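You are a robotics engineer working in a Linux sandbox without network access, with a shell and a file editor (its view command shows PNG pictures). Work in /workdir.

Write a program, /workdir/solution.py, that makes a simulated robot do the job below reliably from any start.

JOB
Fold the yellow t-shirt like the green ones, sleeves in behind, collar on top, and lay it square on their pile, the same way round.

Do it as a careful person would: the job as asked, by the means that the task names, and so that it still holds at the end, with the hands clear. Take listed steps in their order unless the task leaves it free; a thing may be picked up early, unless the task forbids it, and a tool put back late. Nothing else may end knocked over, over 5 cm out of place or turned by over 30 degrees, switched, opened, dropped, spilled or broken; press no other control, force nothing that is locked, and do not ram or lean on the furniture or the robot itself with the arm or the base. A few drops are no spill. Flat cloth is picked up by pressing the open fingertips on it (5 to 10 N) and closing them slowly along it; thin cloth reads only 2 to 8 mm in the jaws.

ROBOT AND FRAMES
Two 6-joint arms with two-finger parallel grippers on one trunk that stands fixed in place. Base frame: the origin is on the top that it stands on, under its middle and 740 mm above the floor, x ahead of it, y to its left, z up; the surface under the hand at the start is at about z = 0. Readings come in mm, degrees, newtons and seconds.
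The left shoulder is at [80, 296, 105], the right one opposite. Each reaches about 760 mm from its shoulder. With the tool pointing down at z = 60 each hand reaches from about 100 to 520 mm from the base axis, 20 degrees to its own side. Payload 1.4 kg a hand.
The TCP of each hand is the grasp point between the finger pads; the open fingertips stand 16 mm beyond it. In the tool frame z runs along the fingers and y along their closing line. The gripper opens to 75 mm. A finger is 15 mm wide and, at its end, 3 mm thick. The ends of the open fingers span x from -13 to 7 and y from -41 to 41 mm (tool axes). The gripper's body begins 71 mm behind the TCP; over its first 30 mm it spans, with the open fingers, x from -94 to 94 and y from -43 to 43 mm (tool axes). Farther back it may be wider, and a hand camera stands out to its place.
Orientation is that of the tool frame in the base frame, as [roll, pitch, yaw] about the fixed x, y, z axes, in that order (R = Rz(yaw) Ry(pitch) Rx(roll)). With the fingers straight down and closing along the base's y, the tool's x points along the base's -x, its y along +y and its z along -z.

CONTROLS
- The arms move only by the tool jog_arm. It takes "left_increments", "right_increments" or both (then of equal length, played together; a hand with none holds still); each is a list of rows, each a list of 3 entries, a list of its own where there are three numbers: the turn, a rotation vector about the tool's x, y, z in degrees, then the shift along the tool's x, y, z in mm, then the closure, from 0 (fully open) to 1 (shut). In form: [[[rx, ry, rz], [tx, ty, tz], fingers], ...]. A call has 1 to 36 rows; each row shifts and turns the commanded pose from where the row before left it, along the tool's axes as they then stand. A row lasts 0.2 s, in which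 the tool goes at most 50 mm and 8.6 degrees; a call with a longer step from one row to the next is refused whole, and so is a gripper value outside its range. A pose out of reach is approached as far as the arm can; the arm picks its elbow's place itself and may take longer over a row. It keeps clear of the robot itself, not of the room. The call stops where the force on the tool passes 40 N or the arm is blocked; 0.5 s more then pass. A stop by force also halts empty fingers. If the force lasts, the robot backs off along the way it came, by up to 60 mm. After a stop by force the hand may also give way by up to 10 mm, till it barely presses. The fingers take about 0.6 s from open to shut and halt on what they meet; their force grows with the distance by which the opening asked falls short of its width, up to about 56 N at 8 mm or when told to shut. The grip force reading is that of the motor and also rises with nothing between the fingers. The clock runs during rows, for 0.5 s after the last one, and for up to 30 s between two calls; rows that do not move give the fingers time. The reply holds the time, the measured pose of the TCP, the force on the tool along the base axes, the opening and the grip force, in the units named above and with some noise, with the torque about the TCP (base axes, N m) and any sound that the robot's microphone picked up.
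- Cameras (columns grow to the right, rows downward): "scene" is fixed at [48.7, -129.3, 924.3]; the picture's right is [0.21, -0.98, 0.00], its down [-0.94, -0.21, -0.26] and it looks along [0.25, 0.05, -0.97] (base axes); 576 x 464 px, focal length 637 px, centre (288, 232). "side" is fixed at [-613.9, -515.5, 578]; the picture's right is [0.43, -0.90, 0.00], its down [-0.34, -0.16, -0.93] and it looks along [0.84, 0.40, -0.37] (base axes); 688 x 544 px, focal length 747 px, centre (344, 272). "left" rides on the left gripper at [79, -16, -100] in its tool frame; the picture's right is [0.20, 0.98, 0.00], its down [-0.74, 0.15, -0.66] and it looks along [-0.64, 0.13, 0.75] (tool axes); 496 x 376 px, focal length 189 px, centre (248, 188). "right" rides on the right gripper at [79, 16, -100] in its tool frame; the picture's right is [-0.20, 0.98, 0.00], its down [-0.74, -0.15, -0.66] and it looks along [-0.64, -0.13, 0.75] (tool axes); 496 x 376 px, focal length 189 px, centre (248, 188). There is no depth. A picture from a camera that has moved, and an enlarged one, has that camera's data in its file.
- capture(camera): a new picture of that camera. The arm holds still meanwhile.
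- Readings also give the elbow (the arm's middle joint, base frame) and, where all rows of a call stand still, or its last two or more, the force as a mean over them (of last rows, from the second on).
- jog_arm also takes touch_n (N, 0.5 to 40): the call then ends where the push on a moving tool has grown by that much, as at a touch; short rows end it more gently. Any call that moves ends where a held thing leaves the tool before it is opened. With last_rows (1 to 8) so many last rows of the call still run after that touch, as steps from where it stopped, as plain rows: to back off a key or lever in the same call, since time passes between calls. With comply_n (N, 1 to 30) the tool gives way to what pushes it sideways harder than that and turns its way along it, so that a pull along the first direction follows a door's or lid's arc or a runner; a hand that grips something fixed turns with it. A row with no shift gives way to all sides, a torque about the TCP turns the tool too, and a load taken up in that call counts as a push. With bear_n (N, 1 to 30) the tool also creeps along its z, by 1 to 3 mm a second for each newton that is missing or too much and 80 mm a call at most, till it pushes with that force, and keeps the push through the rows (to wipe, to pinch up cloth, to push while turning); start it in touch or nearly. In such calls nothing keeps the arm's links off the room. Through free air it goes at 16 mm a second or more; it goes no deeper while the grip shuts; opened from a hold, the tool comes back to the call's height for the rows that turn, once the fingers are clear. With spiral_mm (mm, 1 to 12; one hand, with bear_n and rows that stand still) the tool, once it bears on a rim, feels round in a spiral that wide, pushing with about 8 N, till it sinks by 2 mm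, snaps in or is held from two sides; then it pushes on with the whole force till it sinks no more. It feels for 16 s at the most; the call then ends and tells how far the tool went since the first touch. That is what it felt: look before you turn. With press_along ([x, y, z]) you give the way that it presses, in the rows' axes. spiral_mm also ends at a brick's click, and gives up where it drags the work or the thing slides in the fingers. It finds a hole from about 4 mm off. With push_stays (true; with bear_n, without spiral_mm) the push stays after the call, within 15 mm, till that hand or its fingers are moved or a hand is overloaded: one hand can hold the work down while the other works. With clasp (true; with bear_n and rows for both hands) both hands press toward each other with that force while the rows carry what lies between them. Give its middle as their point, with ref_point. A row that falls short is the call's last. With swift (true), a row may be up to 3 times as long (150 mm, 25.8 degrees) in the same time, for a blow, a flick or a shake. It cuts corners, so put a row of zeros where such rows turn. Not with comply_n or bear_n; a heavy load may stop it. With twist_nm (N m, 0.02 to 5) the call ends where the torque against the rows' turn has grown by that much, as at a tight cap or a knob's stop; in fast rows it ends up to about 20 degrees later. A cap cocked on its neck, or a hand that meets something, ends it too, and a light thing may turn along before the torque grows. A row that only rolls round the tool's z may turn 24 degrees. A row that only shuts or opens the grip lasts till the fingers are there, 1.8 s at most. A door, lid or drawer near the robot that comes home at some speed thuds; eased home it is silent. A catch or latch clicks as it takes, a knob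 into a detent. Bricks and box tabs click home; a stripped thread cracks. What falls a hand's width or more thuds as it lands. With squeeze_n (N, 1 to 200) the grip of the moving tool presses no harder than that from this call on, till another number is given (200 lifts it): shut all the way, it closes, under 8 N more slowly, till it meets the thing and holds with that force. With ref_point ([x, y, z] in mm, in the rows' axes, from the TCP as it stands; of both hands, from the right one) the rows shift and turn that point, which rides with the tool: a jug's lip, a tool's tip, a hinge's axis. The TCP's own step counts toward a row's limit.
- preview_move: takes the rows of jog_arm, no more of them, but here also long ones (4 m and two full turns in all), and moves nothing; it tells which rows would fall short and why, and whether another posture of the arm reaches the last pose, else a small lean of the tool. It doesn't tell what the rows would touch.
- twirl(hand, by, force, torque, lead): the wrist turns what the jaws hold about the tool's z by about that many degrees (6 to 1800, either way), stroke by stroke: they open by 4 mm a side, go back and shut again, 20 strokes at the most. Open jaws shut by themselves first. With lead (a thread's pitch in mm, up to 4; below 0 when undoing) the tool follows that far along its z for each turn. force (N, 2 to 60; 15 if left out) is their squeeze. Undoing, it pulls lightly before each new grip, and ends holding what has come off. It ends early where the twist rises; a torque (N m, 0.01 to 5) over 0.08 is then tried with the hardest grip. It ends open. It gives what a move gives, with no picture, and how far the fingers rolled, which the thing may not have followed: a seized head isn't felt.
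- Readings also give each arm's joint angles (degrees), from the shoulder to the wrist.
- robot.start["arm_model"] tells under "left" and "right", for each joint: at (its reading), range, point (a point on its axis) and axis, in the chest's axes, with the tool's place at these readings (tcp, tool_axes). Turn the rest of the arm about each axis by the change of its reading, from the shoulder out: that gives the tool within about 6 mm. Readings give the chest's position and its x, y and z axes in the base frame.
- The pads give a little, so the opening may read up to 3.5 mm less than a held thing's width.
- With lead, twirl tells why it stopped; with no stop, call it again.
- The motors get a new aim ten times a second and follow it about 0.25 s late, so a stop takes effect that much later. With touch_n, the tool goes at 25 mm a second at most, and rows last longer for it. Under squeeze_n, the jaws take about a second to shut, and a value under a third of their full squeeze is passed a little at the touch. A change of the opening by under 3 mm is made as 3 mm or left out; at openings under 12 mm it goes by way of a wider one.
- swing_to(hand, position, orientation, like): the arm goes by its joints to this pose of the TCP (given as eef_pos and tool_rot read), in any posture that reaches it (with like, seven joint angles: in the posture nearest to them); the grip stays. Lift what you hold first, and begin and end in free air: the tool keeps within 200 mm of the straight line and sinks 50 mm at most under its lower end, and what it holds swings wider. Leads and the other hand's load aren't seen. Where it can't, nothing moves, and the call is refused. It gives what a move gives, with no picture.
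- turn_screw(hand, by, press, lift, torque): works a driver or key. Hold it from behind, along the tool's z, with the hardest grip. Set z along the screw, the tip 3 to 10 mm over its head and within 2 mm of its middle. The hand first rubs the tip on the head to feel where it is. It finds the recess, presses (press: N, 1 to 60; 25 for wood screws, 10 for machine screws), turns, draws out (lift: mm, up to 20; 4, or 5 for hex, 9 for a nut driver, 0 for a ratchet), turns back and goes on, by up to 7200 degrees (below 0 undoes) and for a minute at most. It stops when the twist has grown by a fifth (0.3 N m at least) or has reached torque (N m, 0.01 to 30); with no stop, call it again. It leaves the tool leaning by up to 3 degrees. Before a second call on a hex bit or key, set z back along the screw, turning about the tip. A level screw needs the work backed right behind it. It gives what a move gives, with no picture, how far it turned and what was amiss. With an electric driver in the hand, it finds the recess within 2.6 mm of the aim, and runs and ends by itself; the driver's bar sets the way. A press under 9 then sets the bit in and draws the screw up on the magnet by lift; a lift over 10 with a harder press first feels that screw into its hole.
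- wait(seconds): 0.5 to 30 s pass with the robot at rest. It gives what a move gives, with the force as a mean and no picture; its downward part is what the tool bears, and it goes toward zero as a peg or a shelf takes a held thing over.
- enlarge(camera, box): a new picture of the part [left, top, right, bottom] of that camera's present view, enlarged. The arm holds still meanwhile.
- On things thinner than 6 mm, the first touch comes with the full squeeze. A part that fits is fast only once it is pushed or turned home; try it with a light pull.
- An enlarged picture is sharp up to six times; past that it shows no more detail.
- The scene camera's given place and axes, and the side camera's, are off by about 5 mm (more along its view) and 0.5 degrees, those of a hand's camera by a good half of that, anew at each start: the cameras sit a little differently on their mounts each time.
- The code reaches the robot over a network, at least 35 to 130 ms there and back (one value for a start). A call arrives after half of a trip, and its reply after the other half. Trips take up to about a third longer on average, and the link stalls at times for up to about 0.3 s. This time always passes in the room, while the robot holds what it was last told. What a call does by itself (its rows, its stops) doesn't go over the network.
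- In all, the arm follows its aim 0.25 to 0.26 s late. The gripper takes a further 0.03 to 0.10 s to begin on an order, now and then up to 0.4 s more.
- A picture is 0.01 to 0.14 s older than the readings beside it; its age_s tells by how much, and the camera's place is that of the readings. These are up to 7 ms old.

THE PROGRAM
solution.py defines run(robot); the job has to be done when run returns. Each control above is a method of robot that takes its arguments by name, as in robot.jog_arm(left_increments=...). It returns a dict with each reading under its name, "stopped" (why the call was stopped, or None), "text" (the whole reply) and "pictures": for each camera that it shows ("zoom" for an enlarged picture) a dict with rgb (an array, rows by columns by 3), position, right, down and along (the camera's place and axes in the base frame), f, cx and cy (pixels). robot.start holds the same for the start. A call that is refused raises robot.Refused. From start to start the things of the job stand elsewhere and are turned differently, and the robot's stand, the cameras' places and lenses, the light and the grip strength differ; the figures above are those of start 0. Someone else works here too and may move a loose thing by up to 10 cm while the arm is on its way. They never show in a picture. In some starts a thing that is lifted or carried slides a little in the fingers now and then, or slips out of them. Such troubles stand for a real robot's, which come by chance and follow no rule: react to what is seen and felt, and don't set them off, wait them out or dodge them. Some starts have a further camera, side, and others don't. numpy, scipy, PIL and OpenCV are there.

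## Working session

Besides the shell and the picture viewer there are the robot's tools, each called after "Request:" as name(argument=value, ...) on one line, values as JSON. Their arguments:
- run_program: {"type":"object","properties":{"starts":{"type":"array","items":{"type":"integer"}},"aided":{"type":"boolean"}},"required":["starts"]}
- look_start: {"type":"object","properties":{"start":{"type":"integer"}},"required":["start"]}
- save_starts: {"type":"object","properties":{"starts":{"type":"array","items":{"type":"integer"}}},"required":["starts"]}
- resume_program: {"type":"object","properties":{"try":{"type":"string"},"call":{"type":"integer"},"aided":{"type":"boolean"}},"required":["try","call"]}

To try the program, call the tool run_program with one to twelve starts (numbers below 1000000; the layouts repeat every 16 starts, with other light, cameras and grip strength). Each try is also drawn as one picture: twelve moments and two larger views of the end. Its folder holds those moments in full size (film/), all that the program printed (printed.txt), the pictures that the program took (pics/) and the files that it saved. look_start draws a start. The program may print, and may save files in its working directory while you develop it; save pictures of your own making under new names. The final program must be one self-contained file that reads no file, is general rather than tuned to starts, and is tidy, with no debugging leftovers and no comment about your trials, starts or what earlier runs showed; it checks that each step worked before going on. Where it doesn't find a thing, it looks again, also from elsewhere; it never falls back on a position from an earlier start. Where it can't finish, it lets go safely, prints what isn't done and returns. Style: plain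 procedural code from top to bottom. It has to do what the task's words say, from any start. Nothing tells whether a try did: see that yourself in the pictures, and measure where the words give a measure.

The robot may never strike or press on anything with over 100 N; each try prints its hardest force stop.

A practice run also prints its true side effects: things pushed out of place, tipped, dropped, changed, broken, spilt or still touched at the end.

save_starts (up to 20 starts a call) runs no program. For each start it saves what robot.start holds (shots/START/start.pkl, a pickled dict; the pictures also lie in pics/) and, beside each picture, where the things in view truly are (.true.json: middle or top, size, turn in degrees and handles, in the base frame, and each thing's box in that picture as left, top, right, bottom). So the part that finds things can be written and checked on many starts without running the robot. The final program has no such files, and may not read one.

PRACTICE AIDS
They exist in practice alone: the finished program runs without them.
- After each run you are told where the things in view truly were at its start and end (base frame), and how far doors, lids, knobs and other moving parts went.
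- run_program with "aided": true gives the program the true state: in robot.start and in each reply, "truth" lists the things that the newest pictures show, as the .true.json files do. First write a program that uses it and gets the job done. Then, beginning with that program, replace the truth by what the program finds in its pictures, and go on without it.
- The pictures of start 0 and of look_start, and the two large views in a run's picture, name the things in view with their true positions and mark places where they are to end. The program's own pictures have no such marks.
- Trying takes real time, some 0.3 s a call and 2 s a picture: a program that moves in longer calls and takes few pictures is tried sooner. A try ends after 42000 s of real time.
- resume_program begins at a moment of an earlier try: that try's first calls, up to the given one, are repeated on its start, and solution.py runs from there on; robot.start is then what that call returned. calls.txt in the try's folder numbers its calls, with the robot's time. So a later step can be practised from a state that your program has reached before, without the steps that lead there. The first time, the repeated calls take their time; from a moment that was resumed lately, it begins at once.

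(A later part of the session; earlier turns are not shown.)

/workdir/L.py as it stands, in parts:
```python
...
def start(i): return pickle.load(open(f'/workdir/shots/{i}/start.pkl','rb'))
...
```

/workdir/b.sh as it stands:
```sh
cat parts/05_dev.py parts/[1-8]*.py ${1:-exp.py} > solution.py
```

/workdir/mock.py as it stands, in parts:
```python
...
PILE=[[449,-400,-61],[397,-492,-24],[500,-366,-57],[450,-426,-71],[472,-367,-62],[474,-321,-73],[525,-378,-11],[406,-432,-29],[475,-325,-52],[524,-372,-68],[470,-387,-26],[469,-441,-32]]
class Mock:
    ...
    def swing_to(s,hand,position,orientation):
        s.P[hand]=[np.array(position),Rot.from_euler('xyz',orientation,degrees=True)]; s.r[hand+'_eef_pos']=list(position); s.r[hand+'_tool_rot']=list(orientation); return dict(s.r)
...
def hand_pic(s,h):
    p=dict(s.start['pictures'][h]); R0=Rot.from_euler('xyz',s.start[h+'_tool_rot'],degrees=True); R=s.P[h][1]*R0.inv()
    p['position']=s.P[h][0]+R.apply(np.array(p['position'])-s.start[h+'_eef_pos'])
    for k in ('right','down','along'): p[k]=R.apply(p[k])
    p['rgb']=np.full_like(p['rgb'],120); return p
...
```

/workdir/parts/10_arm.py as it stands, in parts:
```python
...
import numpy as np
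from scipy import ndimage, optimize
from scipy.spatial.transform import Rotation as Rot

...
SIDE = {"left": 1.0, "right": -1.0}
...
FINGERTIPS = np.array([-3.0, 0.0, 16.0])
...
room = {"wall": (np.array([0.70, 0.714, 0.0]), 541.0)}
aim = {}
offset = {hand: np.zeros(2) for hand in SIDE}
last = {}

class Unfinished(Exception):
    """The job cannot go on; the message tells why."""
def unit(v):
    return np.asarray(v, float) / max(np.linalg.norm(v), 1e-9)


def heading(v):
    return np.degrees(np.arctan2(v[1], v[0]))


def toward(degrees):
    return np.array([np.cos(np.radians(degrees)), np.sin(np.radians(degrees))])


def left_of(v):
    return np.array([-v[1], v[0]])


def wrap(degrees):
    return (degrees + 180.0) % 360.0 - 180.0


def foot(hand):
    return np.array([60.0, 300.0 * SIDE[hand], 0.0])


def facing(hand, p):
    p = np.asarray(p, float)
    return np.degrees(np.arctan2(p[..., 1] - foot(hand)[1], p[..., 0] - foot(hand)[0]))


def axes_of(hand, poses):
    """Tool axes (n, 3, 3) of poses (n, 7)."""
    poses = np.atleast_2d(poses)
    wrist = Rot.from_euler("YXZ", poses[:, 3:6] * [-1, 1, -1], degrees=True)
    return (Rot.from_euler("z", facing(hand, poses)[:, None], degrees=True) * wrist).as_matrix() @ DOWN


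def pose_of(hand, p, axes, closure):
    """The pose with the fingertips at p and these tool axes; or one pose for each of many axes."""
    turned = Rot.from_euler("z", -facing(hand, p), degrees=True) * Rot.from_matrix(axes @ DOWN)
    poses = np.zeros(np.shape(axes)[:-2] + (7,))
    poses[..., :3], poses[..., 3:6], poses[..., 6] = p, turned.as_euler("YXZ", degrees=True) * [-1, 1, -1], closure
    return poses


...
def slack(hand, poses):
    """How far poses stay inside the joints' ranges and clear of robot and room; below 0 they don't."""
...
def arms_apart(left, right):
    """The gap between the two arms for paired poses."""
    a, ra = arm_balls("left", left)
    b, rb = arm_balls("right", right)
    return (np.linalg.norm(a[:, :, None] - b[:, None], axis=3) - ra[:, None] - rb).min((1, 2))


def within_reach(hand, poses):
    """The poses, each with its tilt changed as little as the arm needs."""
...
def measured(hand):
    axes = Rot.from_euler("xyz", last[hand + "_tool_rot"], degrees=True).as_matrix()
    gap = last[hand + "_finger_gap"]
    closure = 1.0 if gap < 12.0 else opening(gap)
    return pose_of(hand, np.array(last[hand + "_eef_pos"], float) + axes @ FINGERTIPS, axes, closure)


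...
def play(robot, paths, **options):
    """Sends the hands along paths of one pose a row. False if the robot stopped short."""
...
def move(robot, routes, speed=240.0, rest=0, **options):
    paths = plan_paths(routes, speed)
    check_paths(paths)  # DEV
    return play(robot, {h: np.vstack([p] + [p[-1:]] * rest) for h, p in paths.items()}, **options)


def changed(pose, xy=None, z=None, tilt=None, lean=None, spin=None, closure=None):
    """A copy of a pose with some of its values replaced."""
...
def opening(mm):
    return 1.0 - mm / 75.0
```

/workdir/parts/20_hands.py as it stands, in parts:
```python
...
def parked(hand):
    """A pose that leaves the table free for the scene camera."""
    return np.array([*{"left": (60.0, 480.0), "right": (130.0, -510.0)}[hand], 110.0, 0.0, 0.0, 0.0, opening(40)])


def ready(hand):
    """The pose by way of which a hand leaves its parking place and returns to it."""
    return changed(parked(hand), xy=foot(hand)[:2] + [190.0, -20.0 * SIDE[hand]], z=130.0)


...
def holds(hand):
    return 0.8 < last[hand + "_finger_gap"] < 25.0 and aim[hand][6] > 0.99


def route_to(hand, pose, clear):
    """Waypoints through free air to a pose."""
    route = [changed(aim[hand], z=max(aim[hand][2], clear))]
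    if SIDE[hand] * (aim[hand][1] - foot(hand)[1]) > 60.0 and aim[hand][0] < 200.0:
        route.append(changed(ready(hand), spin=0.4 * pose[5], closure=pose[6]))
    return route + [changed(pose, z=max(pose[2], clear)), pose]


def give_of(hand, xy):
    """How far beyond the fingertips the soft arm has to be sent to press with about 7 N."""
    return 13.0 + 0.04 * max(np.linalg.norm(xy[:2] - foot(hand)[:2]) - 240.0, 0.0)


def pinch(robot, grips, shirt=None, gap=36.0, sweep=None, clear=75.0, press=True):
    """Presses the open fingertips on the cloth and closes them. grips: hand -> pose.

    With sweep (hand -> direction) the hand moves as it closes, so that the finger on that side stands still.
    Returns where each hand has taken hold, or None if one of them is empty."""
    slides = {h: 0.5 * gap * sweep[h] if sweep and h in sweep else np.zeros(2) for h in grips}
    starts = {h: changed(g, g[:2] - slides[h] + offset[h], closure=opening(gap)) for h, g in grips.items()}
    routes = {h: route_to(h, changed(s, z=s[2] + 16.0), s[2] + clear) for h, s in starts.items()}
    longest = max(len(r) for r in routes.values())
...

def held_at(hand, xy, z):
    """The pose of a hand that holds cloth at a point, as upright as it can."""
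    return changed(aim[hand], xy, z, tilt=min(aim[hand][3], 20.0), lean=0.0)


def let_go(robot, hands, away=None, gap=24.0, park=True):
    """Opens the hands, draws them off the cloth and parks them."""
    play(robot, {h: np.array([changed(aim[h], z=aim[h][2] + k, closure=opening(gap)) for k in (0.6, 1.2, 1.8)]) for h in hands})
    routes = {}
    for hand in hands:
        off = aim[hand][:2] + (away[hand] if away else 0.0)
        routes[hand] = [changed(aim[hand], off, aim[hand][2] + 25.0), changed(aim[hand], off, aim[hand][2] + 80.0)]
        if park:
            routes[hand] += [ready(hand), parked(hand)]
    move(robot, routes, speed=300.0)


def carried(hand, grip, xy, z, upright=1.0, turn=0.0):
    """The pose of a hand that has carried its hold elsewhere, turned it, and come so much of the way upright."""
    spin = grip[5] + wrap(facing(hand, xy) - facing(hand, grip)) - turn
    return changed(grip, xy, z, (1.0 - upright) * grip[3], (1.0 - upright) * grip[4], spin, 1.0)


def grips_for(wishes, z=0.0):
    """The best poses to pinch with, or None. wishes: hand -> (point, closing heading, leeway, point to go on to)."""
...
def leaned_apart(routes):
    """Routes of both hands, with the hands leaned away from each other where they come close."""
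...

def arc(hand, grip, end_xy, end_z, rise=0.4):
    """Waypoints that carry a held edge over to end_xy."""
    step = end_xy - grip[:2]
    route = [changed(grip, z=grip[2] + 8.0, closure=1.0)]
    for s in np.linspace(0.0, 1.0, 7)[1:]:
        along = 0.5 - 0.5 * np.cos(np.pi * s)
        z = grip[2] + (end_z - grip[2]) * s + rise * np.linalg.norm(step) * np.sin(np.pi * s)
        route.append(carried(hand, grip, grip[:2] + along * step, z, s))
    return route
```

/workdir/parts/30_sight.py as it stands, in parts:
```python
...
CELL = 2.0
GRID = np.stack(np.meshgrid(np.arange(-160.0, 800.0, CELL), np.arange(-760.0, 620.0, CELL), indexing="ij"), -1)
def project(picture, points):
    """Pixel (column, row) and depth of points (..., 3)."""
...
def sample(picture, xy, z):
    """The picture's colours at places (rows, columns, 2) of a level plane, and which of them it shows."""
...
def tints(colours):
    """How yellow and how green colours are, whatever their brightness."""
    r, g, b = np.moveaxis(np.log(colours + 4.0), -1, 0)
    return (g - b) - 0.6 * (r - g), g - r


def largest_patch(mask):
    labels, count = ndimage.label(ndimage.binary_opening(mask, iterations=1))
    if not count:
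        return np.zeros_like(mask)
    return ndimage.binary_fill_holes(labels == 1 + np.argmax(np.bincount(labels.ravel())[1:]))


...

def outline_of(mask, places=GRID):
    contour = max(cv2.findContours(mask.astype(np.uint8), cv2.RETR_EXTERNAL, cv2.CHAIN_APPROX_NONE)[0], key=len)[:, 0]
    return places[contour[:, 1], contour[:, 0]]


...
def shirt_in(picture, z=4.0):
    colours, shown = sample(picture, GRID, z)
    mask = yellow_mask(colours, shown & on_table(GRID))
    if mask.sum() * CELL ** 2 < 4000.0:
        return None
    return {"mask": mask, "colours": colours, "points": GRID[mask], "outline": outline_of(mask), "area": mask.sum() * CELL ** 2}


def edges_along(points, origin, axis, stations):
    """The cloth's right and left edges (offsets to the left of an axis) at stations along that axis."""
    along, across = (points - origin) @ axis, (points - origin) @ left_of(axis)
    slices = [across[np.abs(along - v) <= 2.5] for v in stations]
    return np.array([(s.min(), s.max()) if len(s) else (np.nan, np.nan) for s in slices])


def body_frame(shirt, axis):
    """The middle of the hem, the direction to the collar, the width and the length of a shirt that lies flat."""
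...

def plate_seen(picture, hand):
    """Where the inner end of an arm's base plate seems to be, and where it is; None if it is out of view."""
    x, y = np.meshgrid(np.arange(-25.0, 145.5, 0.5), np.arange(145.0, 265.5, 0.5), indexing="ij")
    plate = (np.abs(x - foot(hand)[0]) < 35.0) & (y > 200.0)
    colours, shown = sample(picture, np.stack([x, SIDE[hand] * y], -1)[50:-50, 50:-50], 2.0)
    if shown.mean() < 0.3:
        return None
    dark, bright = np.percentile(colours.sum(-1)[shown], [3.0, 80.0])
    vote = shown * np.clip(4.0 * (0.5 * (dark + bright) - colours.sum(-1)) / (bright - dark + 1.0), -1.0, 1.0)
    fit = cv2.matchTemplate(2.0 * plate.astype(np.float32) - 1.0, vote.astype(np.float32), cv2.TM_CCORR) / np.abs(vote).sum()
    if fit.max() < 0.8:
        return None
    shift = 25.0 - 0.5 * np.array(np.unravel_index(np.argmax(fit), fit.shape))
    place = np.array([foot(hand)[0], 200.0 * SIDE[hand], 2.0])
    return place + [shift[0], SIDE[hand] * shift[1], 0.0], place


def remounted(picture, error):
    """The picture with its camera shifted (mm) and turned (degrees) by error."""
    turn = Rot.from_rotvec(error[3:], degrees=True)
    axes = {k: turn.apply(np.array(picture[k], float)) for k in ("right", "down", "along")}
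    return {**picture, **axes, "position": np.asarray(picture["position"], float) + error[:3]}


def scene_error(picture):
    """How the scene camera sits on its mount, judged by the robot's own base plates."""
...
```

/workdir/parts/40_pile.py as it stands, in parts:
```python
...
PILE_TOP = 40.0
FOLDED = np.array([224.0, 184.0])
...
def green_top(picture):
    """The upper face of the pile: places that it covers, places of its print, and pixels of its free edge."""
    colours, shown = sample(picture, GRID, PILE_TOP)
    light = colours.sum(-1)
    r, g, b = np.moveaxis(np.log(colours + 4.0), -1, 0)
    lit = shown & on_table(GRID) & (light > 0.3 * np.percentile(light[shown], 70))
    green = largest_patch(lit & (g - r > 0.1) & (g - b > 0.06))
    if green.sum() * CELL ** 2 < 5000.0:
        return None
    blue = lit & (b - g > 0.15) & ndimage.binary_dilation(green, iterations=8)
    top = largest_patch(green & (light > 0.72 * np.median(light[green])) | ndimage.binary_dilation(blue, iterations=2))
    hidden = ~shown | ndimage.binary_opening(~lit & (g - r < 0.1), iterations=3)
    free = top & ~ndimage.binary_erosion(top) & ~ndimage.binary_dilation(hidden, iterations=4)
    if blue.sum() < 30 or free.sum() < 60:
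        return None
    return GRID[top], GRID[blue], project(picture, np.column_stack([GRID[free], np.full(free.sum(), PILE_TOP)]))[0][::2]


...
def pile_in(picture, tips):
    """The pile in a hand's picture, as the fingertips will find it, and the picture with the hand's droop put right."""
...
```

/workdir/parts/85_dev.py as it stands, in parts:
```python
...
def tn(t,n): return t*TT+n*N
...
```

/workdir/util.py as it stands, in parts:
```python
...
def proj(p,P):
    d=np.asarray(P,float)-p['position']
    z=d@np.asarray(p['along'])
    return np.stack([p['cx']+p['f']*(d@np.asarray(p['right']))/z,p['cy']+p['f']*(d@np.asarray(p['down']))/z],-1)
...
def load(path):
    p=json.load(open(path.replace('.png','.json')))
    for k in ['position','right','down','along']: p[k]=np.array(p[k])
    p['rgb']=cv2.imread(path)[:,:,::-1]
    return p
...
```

```bash
cd /workdir && cp -r parts parts_old && cp exp.py exp_016.py && python - <<'E'
s=open('parts/10_arm.py').read()
s=s.replace("from scipy import ndimage, optimize\n","from scipy import interpolate, ndimage, optimize, spatial\n")
s=s.replace('offset = {hand: np.zeros(2) for hand in SIDE}\n','')
open('parts/10_arm.py','w').write(s)

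s=open('parts/30_sight.py').read()
s=s.replace('''    return {"mask": mask, "colours": colours, "points": GRID[mask], "outline": outline_of(mask), "area": mask.sum() * CELL ** 2}
''','''    printed = ndimage.binary_opening(mask & (colours[..., 2] > colours[..., 0] + 3.0))
    return {"points": GRID[mask], "outline": outline_of(mask), "area": mask.sum() * CELL ** 2, "print": GRID[printed]}
''')
s=s.replace('''def outline_of(mask, places=GRID):''','def outline_of(mask):').replace('return places[contour','return GRID[contour')
s=s.replace('''def plate_seen(''','''def box_of(shirt, axis):
    """The rectangle that a folded shirt fills, with how fully it does and how far anything sticks out of it."""
    origin = shirt["points"].mean(0)
    best = None
    for turn in np.arange(-24.0, 25.0, 1.0):
        way = toward(heading(axis) + turn)
        frame = np.array([way, left_of(way)])
        local = (shirt["points"] - origin) @ frame.T
        low, high = np.percentile(local, [1.5, 98.5], axis=0)
        size = (high - low) / 0.97
        if best is None or size.prod() < best["size"].prod():
            best = {"middle": origin + 0.5 * (low + high) @ frame, "axis": way, "size": size, "fill": shirt["area"] / size.prod(),
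                    "out": (np.abs(local - 0.5 * (low + high)) - 0.5 * size).max()}
    return best


def edge_under(picture, tips, inward):
    """How far inside the cloth's edge the point between the fingertips stands, along inward; None if no edge shows."""
    steps = np.arange(-62.0, 62.5, 1.0)
    near = left_of(inward) * np.sign(left_of(inward) @ (np.asarray(picture["position"], float)[:2] - tips[:2]))
    colours, _ = sample(picture, tips[:2] + steps[None, :, None] * inward + np.arange(6.0, 15.0, 2.0)[:, None, None] * near, tips[2] + 2.0)
    yellow = np.median(tints(colours)[0], axis=0)
    yellow = np.clip(yellow, *np.percentile(yellow, [20.0, 80.0]))
    rise = np.convolve(yellow, np.repeat([1.0, -1.0], 12) / 12.0, "valid")
    return -(steps[np.argmax(rise)] + 11.5) if rise.max() > 0.1 else None


def plate_seen(''')
open('parts/30_sight.py','w').write(s)

s=open('parts/40_pile.py').read()
s=s.replace('''    green = largest_patch(lit & (g - r > 0.1) & (g - b > 0.06))
''','''    if lit.sum() < 3000:
        return None
    greenish = g - r > np.percentile((g - r)[lit], 20.0) + 0.25
    green = largest_patch(lit & greenish & (g - b > 0.04))
''').replace("~lit & (g - r < 0.1), iterations=3)","~lit & ~(greenish & (g - b > 0.04)), iterations=3)")
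open('parts/40_pile.py','w').write(s)

s=open('parts/20_hands.py').read()
a=s.index('def pinch('); b=s.index('def held_at(')
s=s[:a]+'''def closing_line(hand, pose, way):
    """The level direction in which the fingers close, the one of its two senses that lies nearer to way."""
    line = unit(axes_of(hand, pose)[0, :2, 1])
    return line if line @ way > 0 else -line


def pinch(robot, grips, inward=None, depth=20.0, gap=36.0, clear=75.0, press=True):
    """Presses the open fingertips on the cloth and closes them. grips: hand -> pose.

    With inward (hand -> direction) a hand takes an edge: its camera sets one finger depth inside that edge,
    and the hand moves as it closes, so that this finger stands still. Returns where the hands have closed."""
    lines = {h: closing_line(h, g, inward[h]) if inward else np.zeros(2) for h, g in grips.items()}
    starts = {h: changed(g, g[:2] - 0.5 * gap * lines[h], closure=opening(gap)) for h, g in grips.items()}
    routes = {h: route_to(h, changed(s, z=s[2] + 20.0), s[2] + clear) for h, s in starts.items()}
    longest = max(len(r) for r in routes.values())
    if not move(robot, {h: r[:1] * (longest - len(r)) + r for h, r in routes.items()}, speed=300.0):
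        return {}
    show("  hover", grips)  # DEV
    lows = {h: changed(s, s[:2] - 0.5 * np.clip(measured(h)[:2] - s[:2], -12.0, 12.0), s[2] + (7.0 - 0.8 * give_of(h, s) if press else 0.0))
            for h, s in starts.items()}
    play(robot, {h: np.array([changed(low, z=starts[h][2] + 8.0), low, low]) for h, low in lows.items()})
    astray = list(inward or ())
    for _ in range(2):
        paths = {}
        for hand in astray:
            inside = edge_under(robot.capture(camera=hand)["pictures"][hand], measured(hand)[:3], lines[hand])
            miss = 0.0 if inside is None else np.clip(depth - 0.5 * gap - inside, -30.0, 30.0)
            log("  edge", hand, inside, measured(hand)[:3].round())  # DEV
            if abs(miss) > 4.0:
                top = max(starts[hand][2] + 20.0, measured(hand)[2] + 14.0)
                lifted = changed(lows[hand], z=top)
                lows[hand] = changed(lows[hand], lows[hand][:2] + miss * lines[hand])
                over = changed(lows[hand], z=top)
                paths[hand] = np.array([lifted, lifted, over, 0.5 * (over + lows[hand]), lows[hand], lows[hand]])
        astray = list(paths)
        if paths:
            play(robot, paths)
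    places, paths = {}, {}
    for hand in grips:
        at, slide = measured(hand), 0.5 * gap * lines[hand]
        places[hand] = at[:2] + slide
        deeper = max(aim[hand][2] - at[2] + give_of(hand, at), 3.0) if press else 0.0
        pressed = changed(aim[hand], aim[hand][:2] - 0.7 * deeper * unit(at[:2] - foot(hand)[:2]), aim[hand][2] - deeper)
        paths[hand] = pressed, changed(pressed, pressed[:2] + slide, pressed[2] - 2.0, closure=1.0)
    for _ in range(3):
        pressed = {h: changed(p[0], closure=aim[h][6]) for h, p in paths.items()}
        if play(robot, {h: np.vstack([0.5 * (aim[h] + pressed[h]), np.linspace(pressed[h], p[1], 6), p[1]]) for h, p in paths.items()}):
            break
    show("  pinch", grips)  # DEV
    return places


def take_hold(robot, grips, inward, at_edge=True, depth=20.0):
    """Pinches, and again farther in with a hand that stays empty. Returns the holds (hand -> pose), or None."""
    if grips is None:
        log("NO GRIP")  # DEV
        return None
    held = {}
    for extra in (0.0, 8.0):
        empty = {h: changed(g, g[:2] + extra * inward[h]) for h, g in grips.items() if not holds(h)}
        if extra:
            move(robot, {h: [changed(aim[h], z=grips[h][2] + 40.0, closure=opening(30.0))] for h in empty})
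        places = pinch(robot, empty, {h: inward[h] for h in empty} if at_edge else None, depth + extra, clear=40.0 if extra else 75.0)
        held.update({h: changed(grips[h], xy, closure=1.0) for h, xy in places.items()})
        if all(holds(hand) for hand in grips):
            return held
    let_go(robot)
    return None


def carry(robot, routes, speed, rest=0):
    """Moves hands that hold cloth. If one loses it or is stopped, both set it down and the answer is False."""
    if move(robot, routes, speed, rest) and all(holds(hand) for hand in routes):
        return True
    let_go(robot)
    return False


'''+s[b:]
a=s.index('def let_go('); b=s.index('def carried(')
s=s[:a]+'''def is_parked(hand):
    return np.linalg.norm(aim[hand][:3] - parked(hand)[:3]) < 1.0


def park(robot, leads=None):
    """Sends the hands to their parking places, by way of leads (hand -> waypoints); one by one if they are stopped."""
    routes = {h: (leads or {}).get(h, [changed(aim[h], z=max(aim[h][2], 110.0))]) + [ready(h), parked(h)] for h in SIDE if not is_parked(h)}
    if not routes or move(robot, routes, speed=300.0):
        return
    for hand in 2 * list(routes):
        clear = changed(aim[hand], aim[hand][:2] + 0.25 * (ready(hand)[:2] - aim[hand][:2]), max(aim[hand][2], 100.0) + 20.0)
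        if is_parked(hand) or move(robot, {hand: [clear, ready(hand), parked(hand)]}):
            continue
        axes = axes_of(hand, ready(hand))[0]
        try:
            last.update(robot.swing_to(hand=hand, position=(ready(hand)[:3] - axes @ FINGERTIPS).tolist(),
                                       orientation=Rot.from_matrix(axes).as_euler("xyz", degrees=True).tolist()))
            aim[hand] = changed(ready(hand), closure=aim[hand][6])
        except robot.Refused:
            continue


def let_go(robot, away=None, gap=24.0):
    """Lowers what the hands hold, opens them, strokes the cloth out along away (hand -> step) and parks them."""
    shut = [hand for hand in SIDE if aim[hand][6] > 0.9]
    high = [hand for hand in shut if holds(hand) and aim[hand][2] > 90.0]
    if high:
        move(robot, {h: [changed(aim[h], z=70.0)] for h in high})
    leads = {}
    if shut:
        play(robot, {h: np.array([changed(aim[h], z=aim[h][2] + k, closure=opening(gap)) for k in (0.6, 1.2, 1.8)]) for h in shut})
    for hand in shut:
        off = aim[hand][:2] + (away[hand] if away else 0.0)
        leads[hand] = [changed(aim[hand], off, aim[hand][2] + 25.0, closure=opening(gap)),
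                       changed(aim[hand], off + 15.0 * unit(ready(hand)[:2] - off), aim[hand][2] + 80.0, closure=opening(gap))]
    park(robot, {h: leads.get(h, 2 * [changed(aim[h], z=max(aim[h][2], 110.0))]) for h in SIDE})


'''+s[b:]
a=s.index('def arc(')
s=s[:a]+'''def tipped(hand, pose, way, degrees):
    """The pose with the hand's body leaned toward a level direction."""
    turn = Rot.from_rotvec(degrees * np.array([*left_of(unit(way)), 0.0]), degrees=True)
    return pose_of(hand, pose[:3], turn.as_matrix() @ axes_of(hand, pose)[0], pose[6])


def arc(hand, hold, step, end_z, rise=0.4, tip=0.0):
    """Waypoints that carry a held edge over by a step; the hand ends leaned that way by tip."""
    route = [changed(hold, z=hold[2] + 8.0)]
    for s in np.linspace(0.0, 1.0, 7)[1:]:
        z = hold[2] + (end_z - hold[2]) * s + rise * np.linalg.norm(step) * np.sin(np.pi * s)
        route.append(tipped(hand, carried(hand, hold, hold[:2] + (0.5 - 0.5 * np.cos(np.pi * s)) * step, z, s), step, tip * s))
    return route
'''
open('parts/20_hands.py','w').write(s)
E
cat > parts/50_spread.py <<'E'


# ---------------------------------------------------------------- spreading the shirt out
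# The shirt is laid face down between the robot and the wall, with its hem toward the wall.

OUT = room["wall"][0][:2]
ALONG = -left_of(OUT)
MIDDLE = 210.0


def spot(along, out):
    return along * ALONG + out * OUT


def look(robot):
    """The yellow shirt as it lies; if the scene camera misses it, the other cameras are tried."""
    for camera in ("scene", "scene", "side", "right"):
        if camera == "right":
            move(robot, {"right": route_to("right", view_of(spot(MIDDLE, 150.0)), 150.0)}, speed=300.0)
        try:
            reply = robot.capture(camera=camera)
        except robot.Refused:
            continue
        picture = reply["pictures"][camera]
        shirt = shirt_in(remounted(picture, room["scene error"]) if camera == "scene" else picture)
        told(reply)  # DEV
        if shirt:
            return shirt
    raise Unfinished("the yellow t-shirt can't be seen")


def face_up(shirt):
    return len(shirt["print"]) * CELL ** 2 > 300.0


def hem_corners(shirt):
    """The hem's left and right corners, if the hem lies open toward the wall."""
    a, b = (shirt["outline"][np.argmax(shirt["outline"] @ (OUT + k * ALONG))] for k in (-0.8, 0.8))
    axis = -left_of(unit(b - a))
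    ends = edges_along(shirt["points"], 0.5 * (a + b), -left_of(axis), np.arange(-110.0, 111.0, 10.0))[:, 0]
    widths = np.diff(edges_along(shirt["points"], 0.5 * (a + b), axis, [50.0, 90.0, 130.0]))
    log("  hem", round(np.linalg.norm(b - a)), np.abs(ends).max().round(), widths.round().ravel(), round(heading(-axis)))  # DEV
    if 255.0 < np.linalg.norm(b - a) < 345.0 and (np.abs(ends) < 40.0).all() and (np.abs(widths - 305.0) < 45.0).all():
        return a, b
    return None


def lies_flat(shirt):
    """The body's frame if the shirt lies spread out where it can be folded, else None."""
    if shirt["area"] < 120000.0:
        return None
    body = body_frame(shirt, -OUT)
    widths = np.diff(edges_along(shirt["points"], body["hem"], body["axis"], np.arange(40.0, 230.0, 20.0)))
    log("  flat", round(shirt["area"] / 1e3), round(body["width"]), round(body["length"]), np.abs(widths - body["width"]).max().round(), (body["hem"] @ np.array([ALONG, OUT]).T).round(), round(heading(-body["axis"])))  # DEV
    in_place = abs(body["hem"] @ ALONG - MIDDLE) < 30.0 and abs(body["hem"] @ OUT - 455.0) < 28.0 and -body["axis"] @ OUT > 0.985
    whole = 298.0 < body["width"] < 340.0 and 405.0 < body["length"] < 450.0 and (np.abs(widths - body["width"]) < 24.0).all()
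    return body if in_place and whole else None


def loose_end(shirt):
    """A place just inside the deepest notch of a heap's outline, where a loose end lies over the rest."""
    sides = spatial.ConvexHull(shirt["outline"]).equations
    depths = -(shirt["outline"] @ sides[:, :2].T + sides[:, 2])
    notch = np.argmax(depths.min(1))
    return shirt["outline"][notch] - 19.0 * sides[np.argmin(depths[notch]), :2]


def tip_of(shirt, way):
    """A place to pinch at the shirt's farthest end in a direction, and the way from there into the cloth."""
    tip = shirt["outline"][np.argmax(shirt["outline"] @ way)]
    inward = unit(shirt["points"][np.linalg.norm(shirt["points"] - tip, axis=1) < 60.0].mean(0) - tip)
    return tip + 22.0 * inward, inward


def draw_out(robot):
    """Hangs the shirt from the right hand and lays it down long, so that its far end lies before the left hand."""
    ways = [(aim["right"][:2], 120.0), (spot(235.0, 174.0), 420.0), (spot(172.0, 253.0), 510.0),
            (spot(95.0, 360.0), 490.0), (spot(371.0, -21.0), 25.0)]
    return carry(robot, {"right": [held_at("right", xy, z) for xy, z in ways]}, 260.0)


def span():
    return np.linalg.norm(measured("left")[:2] - measured("right")[:2])


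def abreast(width, *places):
    """Routes that keep the hands side by side, a width apart, through places (way out from the robot, height)."""
    return {h: [held_at(h, spot(MIDDLE - 0.5 * s * width, out), z) for out, z in places] for h, s in SIDE.items()}


def lay_by_ends(robot):
    """Takes the far end with the left hand, hangs the shirt between the hands and lays it down toward the robot."""
    shirt = look(robot)
    xy, inward = tip_of(shirt, unit(shirt["points"].mean(0) - aim["right"][:2]))
    if not take_hold(robot, grips_for({"left": (xy, heading(inward), 90.0, None)}), {"left": inward}, at_edge=False):
        return
    width = np.clip(span() - 20.0, 200.0, 410.0)
    if not carry(robot, abreast(width, (275.0, 300.0), (410.0, 380.0), (440.0, 360.0)), 240.0, rest=2):
        return
    lag = width - span()
    while width < 402.0 and width - span() < lag + 9.0:
        width += 16.0
        if not carry(robot, abreast(width, (440.0, 360.0)), 120.0):
            return
        log("  widen", round(width), round(span()), last["left_force"], last["right_force"])  # DEV
    width = min(width, span() + lag)
    routes = abreast(width, (415.0, 340.0))
    if carry(robot, {h: routes[h] + end for h, end in abreast(width - 20.0, (105.0, 20.0)).items()}, 260.0):
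        let_go(robot)


def lay_by_hem(robot, corners):
    """Hangs the shirt from its hem's corners and lays it down away from the robot."""
    across = unit(corners[1] - corners[0])
    inward = {h: unit(s * across - left_of(across)) for h, s in SIDE.items()}
    wishes = {h: (corner + 22.0 * inward[h], heading(left_of(across)), 90.0, None) for h, corner in zip(SIDE, corners)}
    if not take_hold(robot, grips_for(wishes), inward, at_edge=False):
        return
    width = min(span() + 4.0, 278.0)
    routes = {h: [held_at(h, aim[h][:2] - 20.0 * OUT, 80.0)] + r for h, r in abreast(width, (250.0, 400.0), (80.0, 480.0)).items()}
    if carry(robot, routes, 260.0, rest=2) and carry(robot, abreast(width, (30.0, 450.0), (440.0, 12.0)), 260.0):
        let_go(robot, {hand: 8.0 * OUT for hand in SIDE})


def spread_out(robot, heaped):
    """Brings the shirt to lie flat and face down. Returns how it is seen and its body's frame."""
    hangs, by_hem = 0, 0
    while hangs < 9:
        shirt = look(robot)
        log("LOOK", last["time"], "area", round(shirt["area"] / 1e3), "print", len(shirt["print"]))  # DEV
        body = None if face_up(shirt) else lies_flat(shirt)
        if body:
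            return shirt, body
        corners = None if face_up(shirt) or by_hem == 3 else hem_corners(shirt)
        if corners:
            by_hem += 1
            lay_by_hem(robot, corners)
            continue
        if heaped and not hangs:
            xy = loose_end(shirt)
            pinch(robot, grips_for({"right": (xy, facing("right", xy) + 90.0, 45.0, None)}, 19.0) or {}, gap=45.0, press=False)
        else:
            same_end = hangs % 3 == int(heaped) and not face_up(shirt)
            xy, inward = tip_of(shirt, unit((ALONG if same_end else -ALONG) - 0.4 * OUT))
            take_hold(robot, grips_for({"right": (xy, heading(inward), 90.0, None)}), {"right": inward}, at_edge=False)
        hangs, by_hem = hangs + 1, 0
        if holds("right") and draw_out(robot):
            lay_by_ends(robot)
        let_go(robot)
    raise Unfinished("the shirt would not spread out flat")
E
cat > parts/60_fold.py <<'E'


# ---------------------------------------------------------------- folding

CREASE = 0.5 * FOLDED[1] + 9.0


def side_edge(shirt, body, side, stations):
    """How far from the body's middle line the cloth ends on one side (1 left of the axis, -1 right)."""
    return side * edges_along(shirt["points"], body["hem"], body["axis"], stations)[:, int(side > 0)]


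def near_hem(shirt, body, side):
    """The place on one side's edge that lies a finger's width from the hem: its station and its offset."""
    offset = side_edge(shirt, body, side, [28.0])[0]
    station = edges_along(shirt["points"], body["hem"], -left_of(body["axis"]), [-side * (offset - 20.0)])[0, 0] + 18.0
    station = np.clip(np.nan_to_num(station, nan=18.0), 5.0, 60.0)
    return station, side_edge(shirt, body, side, [station])[0]


def fold_in(robot, body, side, places):
    """Folds one side's edge in over the back. places: hand -> (station, offset) on that edge."""
    out = side * left_of(body["axis"])
    wishes = {h: (body["hem"] + station * body["axis"] + (offset - 20.0) * out, heading(out), 30.0, None)
              for h, (station, offset) in places.items()}
    held = take_hold(robot, grips_for(wishes), {hand: -out for hand in places})
    if held is None:
        return
    steps = {h: -max(2.0 * (offset - 20.0 - CREASE), offset - CREASE + 14.0) * out for h, (_, offset) in places.items()}
    if carry(robot, {h: arc(h, held[h], steps[h], 12.0, tip=30.0) for h in places}, 130.0):
        let_go(robot, {hand: -18.0 * out for hand in places}, gap=20.0)


def fold_sides(robot, shirt, body):
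    """Folds both sides with their sleeves in behind. Returns the strip as it is seen, or None if it is not straight."""
    for side in (-1.0, 1.0):
        stations = np.arange(280.0, 360.0, 5.0)
        offsets = side_edge(shirt, body, side, stations)
        sleeve = np.nanargmax(offsets + 0.15 * stations)
        fold_in(robot, body, side, {"left": near_hem(shirt, body, side), "right": (stations[sleeve], offsets[sleeve])})
        shirt = look(robot)
    stations = np.arange(15.0, body["length"] - 30.0, 5.0)
    for tucks_left in range(4, -1, -1):
        offsets = np.nan_to_num([side_edge(shirt, body, side, stations) for side in (-1.0, 1.0)])
        log("STRIP", last["time"], offsets[:, ::8].round().astype(int).tolist(), offsets.max(1).round())  # DEV
        limits = np.minimum(np.median(offsets, axis=1) + 12.0, 0.5 * FOLDED[1] + 16.0)[:, None]
        excess = offsets - np.maximum(limits, 0.5 * FOLDED[1] + 10.0)
        if excess.max() <= 0.0 or not tucks_left:
            break
        which, k = np.unravel_index(np.argmax(excess), excess.shape)
        fold_in(robot, body, 2.0 * which - 1.0, {"left" if stations[k] < 200.0 else "right": (stations[k], offsets[which, k])})
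        shirt = look(robot)
    widths = offsets.sum(0)
    return shirt if excess.max() < 6.0 and np.percentile(widths, 15.0) > FOLDED[1] - 28.0 else None


def fold_hem_up(robot, strip, body):
    """Folds the strip's lower part up over its back. Returns the folded shirt's box, or None."""
    frame = body_frame(strip, body["axis"])
    axis, across = frame["axis"], left_of(frame["axis"])
    crease = frame["length"] - FOLDED[0]
    middle = np.nanmedian(edges_along(strip["points"], frame["hem"], axis, np.arange(290.0, 380.0, 10.0)).mean(1))
    places = {h: near_hem(strip, frame, -s) for h, s in SIDE.items()}
    shift = middle - 0.5 * (places["right"][1] - places["left"][1])
    wishes, steps = {}, {}
    for hand, (station, offset) in places.items():
        xy = frame["hem"] + station * axis - SIDE[hand] * (offset - 22.0) * across
        steps[hand] = 2.0 * (crease - station) * axis + shift * across
        wishes[hand] = (xy, heading(across), 30.0, xy + steps[hand])
    log("HALF", last["time"], round(frame["length"]), round(frame["width"]), np.round(list(places.values())).tolist(), round(shift))  # DEV
    held = take_hold(robot, grips_for(wishes), {h: s * across for h, s in SIDE.items()}, depth=22.0)
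    if held is None or not carry(robot, leaned_apart({h: arc(h, held[h], steps[h], 24.0, rise=0.38) for h in SIDE}), 170.0):
        return None
    show("  half")  # DEV
    let_go(robot, {h: -14.0 * s * across + 4.0 * axis for h, s in SIDE.items()}, gap=20.0)
    folded = look(robot)
    return folded, box_of(folded, axis)
E
cat > parts/70_stack.py <<'E'


# ---------------------------------------------------------------- onto the pile
# The folded shirt is turned face up on the table and then drawn onto the pile by one corner of its crease.

TRAIL = 190.0


def diagonal(axis):
    """The direction from a face-up folded shirt's middle to the right corner of its crease."""
    return unit(-FOLDED[0] * axis - FOLDED[1] * left_of(axis))


def corners_of(middle, axis, margin=0.0):
    signs = np.array([[1.0, 1.0], [1.0, -1.0], [-1.0, -1.0], [-1.0, 1.0]])
    return middle + (signs * (0.5 * FOLDED + margin)) @ np.array([axis, left_of(axis)])


def view_of(xy, like=None):
    """The pose from which the right hand's camera sees all round a place: from straight above, or posed like a given pose."""
    steps = np.arange(-200.0, 201.0, 50.0)
    ranges = (xy[0] + steps, xy[1] + steps, (130.0, 190.0, 250.0, 310.0), np.arange(-15.0, 50.0, 15.0), np.arange(-30.0, 31.0, 15.0),
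              np.arange(-90.0, 91.0, 45.0) if like is None else like[5:6], (1.0,))
    poses = np.stack(np.meshgrid(*ranges, indexing="ij"), -1).reshape(-1, 7)
    axes, lens = axes_of("right", poses), room["right lens"]
    rim = np.array([[*(xy + 150.0 * toward(a)), PILE_TOP] for a in np.arange(0.0, 360.0, 30.0)])
    pixels, depth = project(lens, (rim - poses[:, None, :3]) @ axes)
    column, row = np.abs(pixels[..., 0] - lens["cx"]), pixels[..., 1] - lens["cy"]
    seen = (depth > 50.0) & (column < lens["cx"] - 8.0) & (row > 8.0 - lens["cy"]) & (row < np.minimum(0.9 * column - 25.0, 70.0))
    sight = poses[:, :3] + axes @ lens["position"] - [*xy, PILE_TOP]
    cost = 25.0 * (~seen).sum(1) + np.degrees(np.arccos(sight[:, 2] / np.linalg.norm(sight, axis=1))) * (1.0 if like is None else 0.3)
    cost += np.linalg.norm(sight, axis=1) / 20.0 + 0.04 * np.abs(poses[:, 5]) + 0.1 * np.abs(poses[:, 4])
    if like is not None:
        cost += np.abs(poses[:, 3:5] - like[3:5]).sum(1) * 0.4 + np.linalg.norm(poses[:, :3] - like[:3], axis=1) / 10.0
    poses = poses[np.argsort(cost)[:6000]]
    return poses[np.argmax(slack("right", poses) >= 4.0)]


def look_from(robot, pose):
    """A picture of the right hand's camera from a pose."""
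    move(robot, {"right": route_to("right", pose, 150.0)}, speed=300.0, rest=2)
    reply = robot.capture(camera="right")
    told(reply)  # DEV
    return reply["pictures"]["right"]


def find_pile(robot):
    """The pile, with the pose from which it was seen from above."""
    for guess in (spot(590.0, 60.0), spot(600.0, -130.0), spot(600.0, 250.0), spot(400.0, 100.0)):
        for _ in range(3):
            pose = view_of(guess)
            pile = pile_in(look_from(robot, pose), measured("right")[:3])
            if pile is None:
                break
            log("PILE", last["time"], pose.round(), pile["x"].round(1), round(pile["whole"], 2), round(pile["misfit"], 1))  # DEV
            if pile["whole"] > 0.85 and pile["misfit"] < 6.0 and np.linalg.norm(pile["middle"] - guess) < 70.0:
                return {**pile, "view": pose}
            guess = pile["middle"]
    raise Unfinished("the pile of green t-shirts can't be seen")


def tow_line(middle, axis, pile, reach):
    """Where the drawn corner has to go for the shirt to trail square onto the pile: places, directions, sharpest steering."""
    first, final = diagonal(axis), diagonal(pile["axis"])
    a, b = middle + (reach - TRAIL) * first, pile["middle"] + (reach - TRAIL) * final
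    curve = interpolate.CubicHermiteSpline([0.0, 1.0], [a, b], np.linalg.norm(b - a) * np.array([first, final]))
    s = np.linspace(0.0, 1.0, 17)
    way, bend = curve(s, 1), curve(s, 2)
    speed = np.linalg.norm(way, axis=1)
    steering = np.degrees(np.arctan(TRAIL * (way[:, 0] * bend[:, 1] - way[:, 1] * bend[:, 0]) / speed ** 3))
    return curve(s) + TRAIL * way / speed[:, None], way / speed[:, None], steering


def turning_routes(held, box, middle, axis):
    """Routes that hang the folded shirt by its crease, and routes that then lay it face up with this middle and axis."""
    length, half = box["size"][0] - 24.0, 0.5 * np.linalg.norm(held["left"][:2] - held["right"][:2])
    turn = wrap(heading(axis) - heading(-box["axis"]))
    crease = middle - axis * (0.5 * box["size"][0] - 24.0)
    hang, lay = {}, {}
    for hand, hold in held.items():
        end = crease + SIDE[hand] * half * left_of(axis)
        hang[hand] = [carried(hand, hold, hold[:2] + back * box["axis"], z, upright)
                      for back, z, upright in ((0.0, 20.0, 0.0), (50.0, 140.0, 0.6), (70.0, length + 50.0, 1.0))]
        hang[hand].append(carried(hand, hold, end + (length + 35.0) * axis, length + 55.0, turn=turn))
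        lay[hand] = [tipped(hand, carried(hand, hold, end + (share * (length + 20.0)) * axis, 20.0 + share * length, turn=turn), -axis, tip)
                     for share, tip in ((1.0, 0.0), (0.5, 12.0), (0.0, 25.0))]
    return leaned_apart(hang), leaned_apart(lay)


def best_turning(held, box, pile):
    """The turning routes that leave the shirt best in line with the pile, and the axis that they leave it with."""
    places = [(spot(along, out), toward(heading(OUT) + turn)) for along in np.arange(180.0, 421.0, 30.0)
              for out in np.arange(210.0, 391.0, 30.0) for turn in np.arange(-30.0, 31.0, 7.5)]
    scene = room["scene"]
    ranked = []
    for middle, axis in places:
        corners = corners_of(middle, axis, 12.0)
        pixels = project(scene, np.column_stack([corners, np.zeros(4)]))[0]
        in_view = (pixels > 0.0).all() and (pixels < 2.0 * np.array([scene["cx"], scene["cy"]])).all()
        if in_view and (corners @ OUT).max() < room["wall"][1] - 30.0 and np.linalg.norm(middle - pile["middle"]) > 310.0:
            steering = np.abs(tow_line(middle, axis, pile, 120.0)[2])
            cost = steering.max() + steering[10:].mean() + 0.25 * abs(wrap(heading(axis) - heading(OUT))) + 0.04 * np.linalg.norm(middle - spot(MIDDLE, 280.0))
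            ranked.append((cost, middle, axis))
    for cost, middle, axis in sorted(ranked, key=lambda r: r[0]):
        ends = {h: within_reach(h, [carried(h, held[h], middle + k * axis + 70.0 * s * left_of(axis), z, turn=wrap(heading(axis) - heading(-box["axis"])))
                                    for k, z in ((-90.0, 20.0), (145.0, 255.0))]) for h, s in SIDE.items()}
        if min(slack(h, ends[h]).min() for h in SIDE) < 2.0 or arms_apart(ends["left"], ends["right"]).min() < -25.0:
            continue
        routes = turning_routes(held, box, middle, axis)
        poses = {h: np.array(routes[0][h][2:] + routes[1][h]) for h in SIDE}
        if min(slack(h, poses[h]).min() for h in SIDE) >= 0.0 and arms_apart(poses["left"], poses["right"]).min() >= 10.0:
            log("TURN", (middle @ np.array([ALONG, OUT]).T).round(), round(heading(axis)), tow_line(middle, axis, pile, 120.0)[2][::4].round(), [poses[h][-1].round() for h in SIDE])  # DEV
            return routes, axis
    return turning_routes(held, box, spot(MIDDLE, 280.0), OUT), OUT


def turn_over(robot, folded, box, pile):
    """Turns the folded shirt face up. Returns how it is then seen and its box, or None."""
    axis, across = box["axis"], left_of(box["axis"])
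    wishes = {}
    for hand, side in SIDE.items():
        offset = -side * (0.5 * box["size"][1] - 20.0)
        station = np.nanmedian(edges_along(folded["points"], box["middle"], -across, -offset + np.array([-6.0, 0.0, 6.0]))[:, 0])
        wishes[hand] = (box["middle"] + offset * across + (station + 24.0) * axis, heading(axis), 15.0, spot(MIDDLE - 70.0 * side, 400.0))
    held = take_hold(robot, grips_for(wishes), {hand: axis for hand in SIDE}, depth=24.0)
    if held is None:
        return None
    (hang, lay), axis = best_turning(held, box, pile)
    if not (carry(robot, hang, 170.0, rest=3) and carry(robot, lay, 160.0)):
        return None
    show("  turned")  # DEV
    let_go(robot, {hand: -18.0 * axis for hand in SIDE}, gap=22.0)
    folded = look(robot)
    return folded, box_of(folded, axis)


def towing_route(hold, box, pile, reach):
    """Waypoints that draw the held corner up over the pile's edge and down at its place."""
    places, ways, _ = tow_line(box["middle"], box["axis"], pile, reach)
    steps = np.linalg.norm(np.diff(places, axis=0), axis=1)
    gone = np.concatenate([[0.0], np.cumsum(steps)])
    heights = np.minimum(np.minimum(20.0 + 1.2 * gone, PILE_TOP + 50.0), PILE_TOP + 20.0 + 0.4 * (gone[-1] - gone))
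    places = places + (hold[:2] - places[0]) * (1.0 - gone / gone[-1])[:, None]
    route = [carried("right", hold, xy, z, turn=wrap(heading(way) - heading(ways[0]))) for xy, z, way in zip(places, heights, ways)]
    return [changed(pose, spin=np.clip(pose[5], -105.0, 105.0)) for pose in route]


def draw_onto_pile(robot, folded, box, pile):
    """Draws the face-up shirt onto the pile. False if the corner could not be taken or was lost."""
    way = diagonal(box["axis"])
    local = (folded["points"] - box["middle"]) @ np.array([way, left_of(way)]).T
    reach = local[np.abs(local[:, 1]) < 8.0, 0].max() - 26.0
    grips = grips_for({"right": (box["middle"] + reach * way, heading(way), 15.0, None)})
    if grips is None:
        return False
    near = pile_in(look_from(robot, view_of(pile["middle"], towing_route(grips["right"], box, pile, reach)[-1])), measured("right")[:3])
    if near:  # DEV
        log("NEAR", aim["right"].round(), near["x"].round(1), round(near["whole"], 2), round(near["misfit"], 1))  # DEV
    if near and near["whole"] > 0.7 and near["misfit"] < 6.0:
        pile = {"middle": near["middle"], "axis": unit(near["axis"] + pile["axis"])}
    held = take_hold(robot, grips, {"right": -way}, depth=26.0)
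    if held is None or not carry(robot, {"right": towing_route(held["right"], box, pile, reach)}, 120.0):
        return False
    show("  placed", ["right"])  # DEV
    robot.capture(camera="right")  # DEV
    let_go(robot, {"right": 16.0 * diagonal(pile["axis"])}, gap=22.0)
    return True
E
cat > parts/80_job.py <<'E'


# ---------------------------------------------------------------- the job

def get_ready(robot):
    """Takes in how the arms and the cameras stand, and clears the view of the table."""
    last.update(robot.start)
    for hand in SIDE:
        aim[hand] = measured(hand)
    pictures = robot.start["pictures"]
    room["scene"], room["scene error"] = pictures["scene"], scene_error(pictures["scene"])
    axes, picture = axes_of("right", aim["right"])[0], pictures["right"]
    room["right lens"] = {**picture, "position": (np.asarray(picture["position"], float) - aim["right"][:3]) @ axes,
                          **{k: np.asarray(picture[k], float) @ axes for k in ("right", "down", "along")}}
    park(robot)


def do_job(robot):
    get_ready(robot)
    for attempt in range(3):
        shirt, body = spread_out(robot, heaped=attempt == 0)
        strip = fold_sides(robot, shirt, body)
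        if strip is None:
            log("BAD STRIP"); strip = look(robot)
        folded = fold_hem_up(robot, strip, body)
        if folded is None: return
        boxed(folded[1])
        pile = find_pile(robot)
        folded = turn_over(robot, *folded, pile)
        if folded is None: return
        boxed(folded[1])
        if not draw_onto_pile(robot, *folded, pile): return
        picture = look_from(robot, pile["view"])
        shirt = shirt_in({**pile["picture"], "rgb": picture["rgb"]}, PILE_TOP + 12.0)
        box = box_of(shirt, pile["axis"]); boxed(box)
        log("FINAL", ((box["middle"] - pile["middle"]) @ np.array([pile["axis"], left_of(pile["axis"])]).T).round(), round(wrap(heading(box["axis"]) - heading(pile["axis"]))))
        robot.enlarge(camera="right", box=[0, 0, 496, 300])
        park(robot)
        return


def run(robot):
    try:
        do_job(robot)
    except Unfinished as why:
        let_go(robot)
        log("UNFINISHED", why)  # DEV
        print("Not done:", why)
E
cat > parts/05_dev.py <<'E'
CAP = 290.0
def log(*a):
    with open("log.txt", "a") as f:
        print(*a, file=f)


def check_paths(paths):
    if last["time"] > CAP and not room.get("capped"):
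        room["capped"] = True
        raise Unfinished("time cap")
    for h, p in paths.items():
        s = slack(h, p)
        if s.min() < -2.5: log("REACH", h, s.min().round(1), p[s.argmin()].round())
    both = [paths.get(h, aim[h][None]) for h in SIDE]
    n = max(len(b) for b in both)
    g = arms_apart(*[b[np.minimum(np.arange(n), len(b) - 1)] for b in both])
    if g.min() < 0: log("ARMS", g.min().round())


def show(tag="", hands=("left", "right")):
    log(tag, last["time"], *[f"{h[0]} {measured(h)[:6].round().astype(int).tolist()} e{(measured(h)-aim[h])[:3].round().astype(int).tolist()} gap {last[h+'_finger_gap']}".replace(", ", ",") for h in hands])


def told(r):
    for t in r.get("truth", []):
        if "yellow" in t["name"]:
            log("   truth", str([t["own_corners"], t["neck"], t["lies_open"], t["top_z"]]).replace(".0", "").replace(" ", ""))


def boxed(b):
    log("BOX", last["time"], b["middle"].round(), round(heading(b["axis"])), b["size"].round(), round(b["fill"], 2), round(b["out"]))

E
rm parts/85_dev.py; echo 'cat parts/*.py > solution.py' > b.sh; sh b.sh
cat > t.py <<'E'
from mock import *
import sys,time
PILE+= [[493,-341,-45],[450,-528,-41],[449,-374,-75],[479,-364,-40]]
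def S(run,k): return load(sorted(glob.glob(f'/workdir/runs/{run}/pics/*zoom.png'))[k])
def poly_pic(m,pts):
    from util import proj
    p=dict(m.start['pictures']['scene']); p={k:(np.array(v) if k in('position','right','down','along') else v) for k,v in p.items()}
    im=np.full(p['rgb'].shape,(215,180,130),np.uint8); cv2.fillPoly(im,[proj(p,[[*q,0] for q in pts]).astype(np.int32)],(200,170,70)); p['rgb']=im; return p
def green_pic(m,p,i,yellow=False):
    from util import proj
    p={k:(np.array(v) if k in('position','right','down','along') else v) for k,v in p.items()}
    H=m.g['HALF_TOP']; o=np.vstack([H,(H*[1,-1])[::-1]]); d=m.g['toward'](PILE[i][2]+90); F=np.array([d,[-d[1],d[0]]]); im=np.full(p['rgb'].shape,(215,180,130),np.uint8)
    for q,c in ((o,(200,170,70) if yellow else (120,160,120)),(np.array([[-30,-30],[-30,30],[-70,30],[-70,-30]]),(50,70,120))):
        cv2.fillPoly(im,[proj(p,np.c_[q@F+PILE[i][:2],np.full(len(q),40)]).astype(np.int32)],c)
    p['rgb']=im; return p
class M(Mock):
    def capture(s,camera):
        r=dict(s.r); g=s.g
        if camera=='scene':
            k=s.k; s.k+=1; tn=lambda t,n:t*TT+n*N
            if k==0: p=s.start['pictures']['scene']
            elif k<4: p=S(f'016_start{s.i}' if s.i<12 and s.i!=8 else '016_start10',k-1)
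            elif k<6: p=poly_pic(s,[tn(118,40),tn(302,40),tn(302,458),tn(118,458)])
            elif k==6: p=poly_pic(s,[tn(118,40),tn(302,40),tn(302,264),tn(118,264)])
            else:
                import re; t,n,h=[float(v) for v in re.findall(r'TURN \[ *([\d.]+) +([\d.]+)\] (\d+)',open('log.txt').read())[-1]]; p=poly_pic(s,g['corners_of'](tn(t,n),g['toward'](h)))
        elif camera=='right' and s.r['right_eef_pos'][2]>100: p=green_pic(s,hand_pic(s,camera),s.i,'placed' in open('log.txt').read())
        else: p=hand_pic(s,camera)
        r['pictures']={camera:p}; return r
    def enlarge(s,camera,box): return dict(s.r)
def go(i):
    os.makedirs('/tmp/m',exist_ok=True); os.chdir('/tmp/m'); open('log.txt','w').close()
    g={}; exec(compile(open('/workdir/solution.py').read(),'solution.py','exec'),g); m=M(i); m.g=g; m.i=i; m.k=0; t=time.time(); g['run'](m); print('==',i,'T',m.r['time'],'cpu',round(time.time()-t,1)); return open('log.txt').read()
if __name__=='__main__':
    for i in sys.argv[2:]:
        print('\n'.join(l[:190] for l in go(int(i)).split('\n') if any(k in l for k in sys.argv[1].split(','))))
E
python t.py '' 0
```

```text
Traceback (most recent call last):
  File "/workdir/t.py", line 36, in <module>
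    print('\n'.join(l[:190] for l in go(int(i)).split('\n') if any(k in l for k in sys.argv[1].split(','))))
                                     ~~^^^^^^^^
  File "/workdir/t.py", line 33, in go
    g={}; exec(compile(open('/workdir/solution.py').read(),'solution.py','exec'),g); m=M(i); m.g=g; m.i=i; m.k=0; t=time.time(); g['run'](m); print('==',i,'T',m.r['time'],'cpu',round(time.time()-t,1)); return open('log.txt').read()
                                                                                                                                 ~~~~~~~~^^^
  File "solution.py", line 1157, in run
    do_job(robot)
    ~~~~~~^^^^^^^
  File "solution.py", line 1142, in do_job
    folded = turn_over(robot, *folded, pile)
  File "solution.py", line 1074, in turn_over
    (hang, lay), axis = best_turning(held, box, pile)
                        ~~~~~~~~~~~~^^^^^^^^^^^^^^^^^
  File "solution.py", line 1051, in best_turning
    ends = {h: within_reach(h, [carried(h, held[h], middle + k * axis + 70.0 * s * left_of(axis), z, turn=wrap(heading(axis) - heading(-box["axis"])))
                                           ~~~~^^^
KeyError: 'right'
```

```bash
cd /workdir && sed -i 's/like\[5:6\], (1.0,))/like[5:6], (opening(14.0),))/' parts/70_stack.py && sh b.sh && python t.py '' 0 && python t.py 'TURN,REACH,ARMS,NO GRIP,UNFIN,FINAL' 1 2 3 4 5 6 7 8 9 10 11 12 13 14 15
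```

```text
Traceback (most recent call last):
  File "/workdir/t.py", line 36, in <module>
    print('\n'.join(l[:190] for l in go(int(i)).split('\n') if any(k in l for k in sys.argv[1].split(','))))
                                     ~~^^^^^^^^
  File "/workdir/t.py", line 33, in go
    g={}; exec(compile(open('/workdir/solution.py').read(),'solution.py','exec'),g); m=M(i); m.g=g; m.i=i; m.k=0; t=time.time(); g['run'](m); print('==',i,'T',m.r['time'],'cpu',round(time.time()-t,1)); return open('log.txt').read()
                                                                                                                                 ~~~~~~~~^^^
  File "solution.py", line 1157, in run
    do_job(robot)
    ~~~~~~^^^^^^^
  File "solution.py", line 1142, in do_job
    folded = turn_over(robot, *folded, pile)
  File "solution.py", line 1079, in turn_over
    folded = look(robot)
  File "solution.py", line 740, in look
    reply = robot.capture(camera=camera)
  File "/workdir/t.py", line 26, in capture
    import re; t,n,h=[float(v) for v in re.findall(r'TURN \[ *([\d.]+) +([\d.]+)\] (\d+)',open('log.txt').read())[-1]]; p=poly_pic(s,g['corners_of'](tn(t,n),g['toward'](h)))
                                        ~~~~~~~~~~~~~~~~~~~~~~~~~~~~~~~~~~~~~~~~~~~~~~~~~~~~~~~~~~~~~~~~~~~~~~~~~^^^^
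IndexError: list index out of range
```

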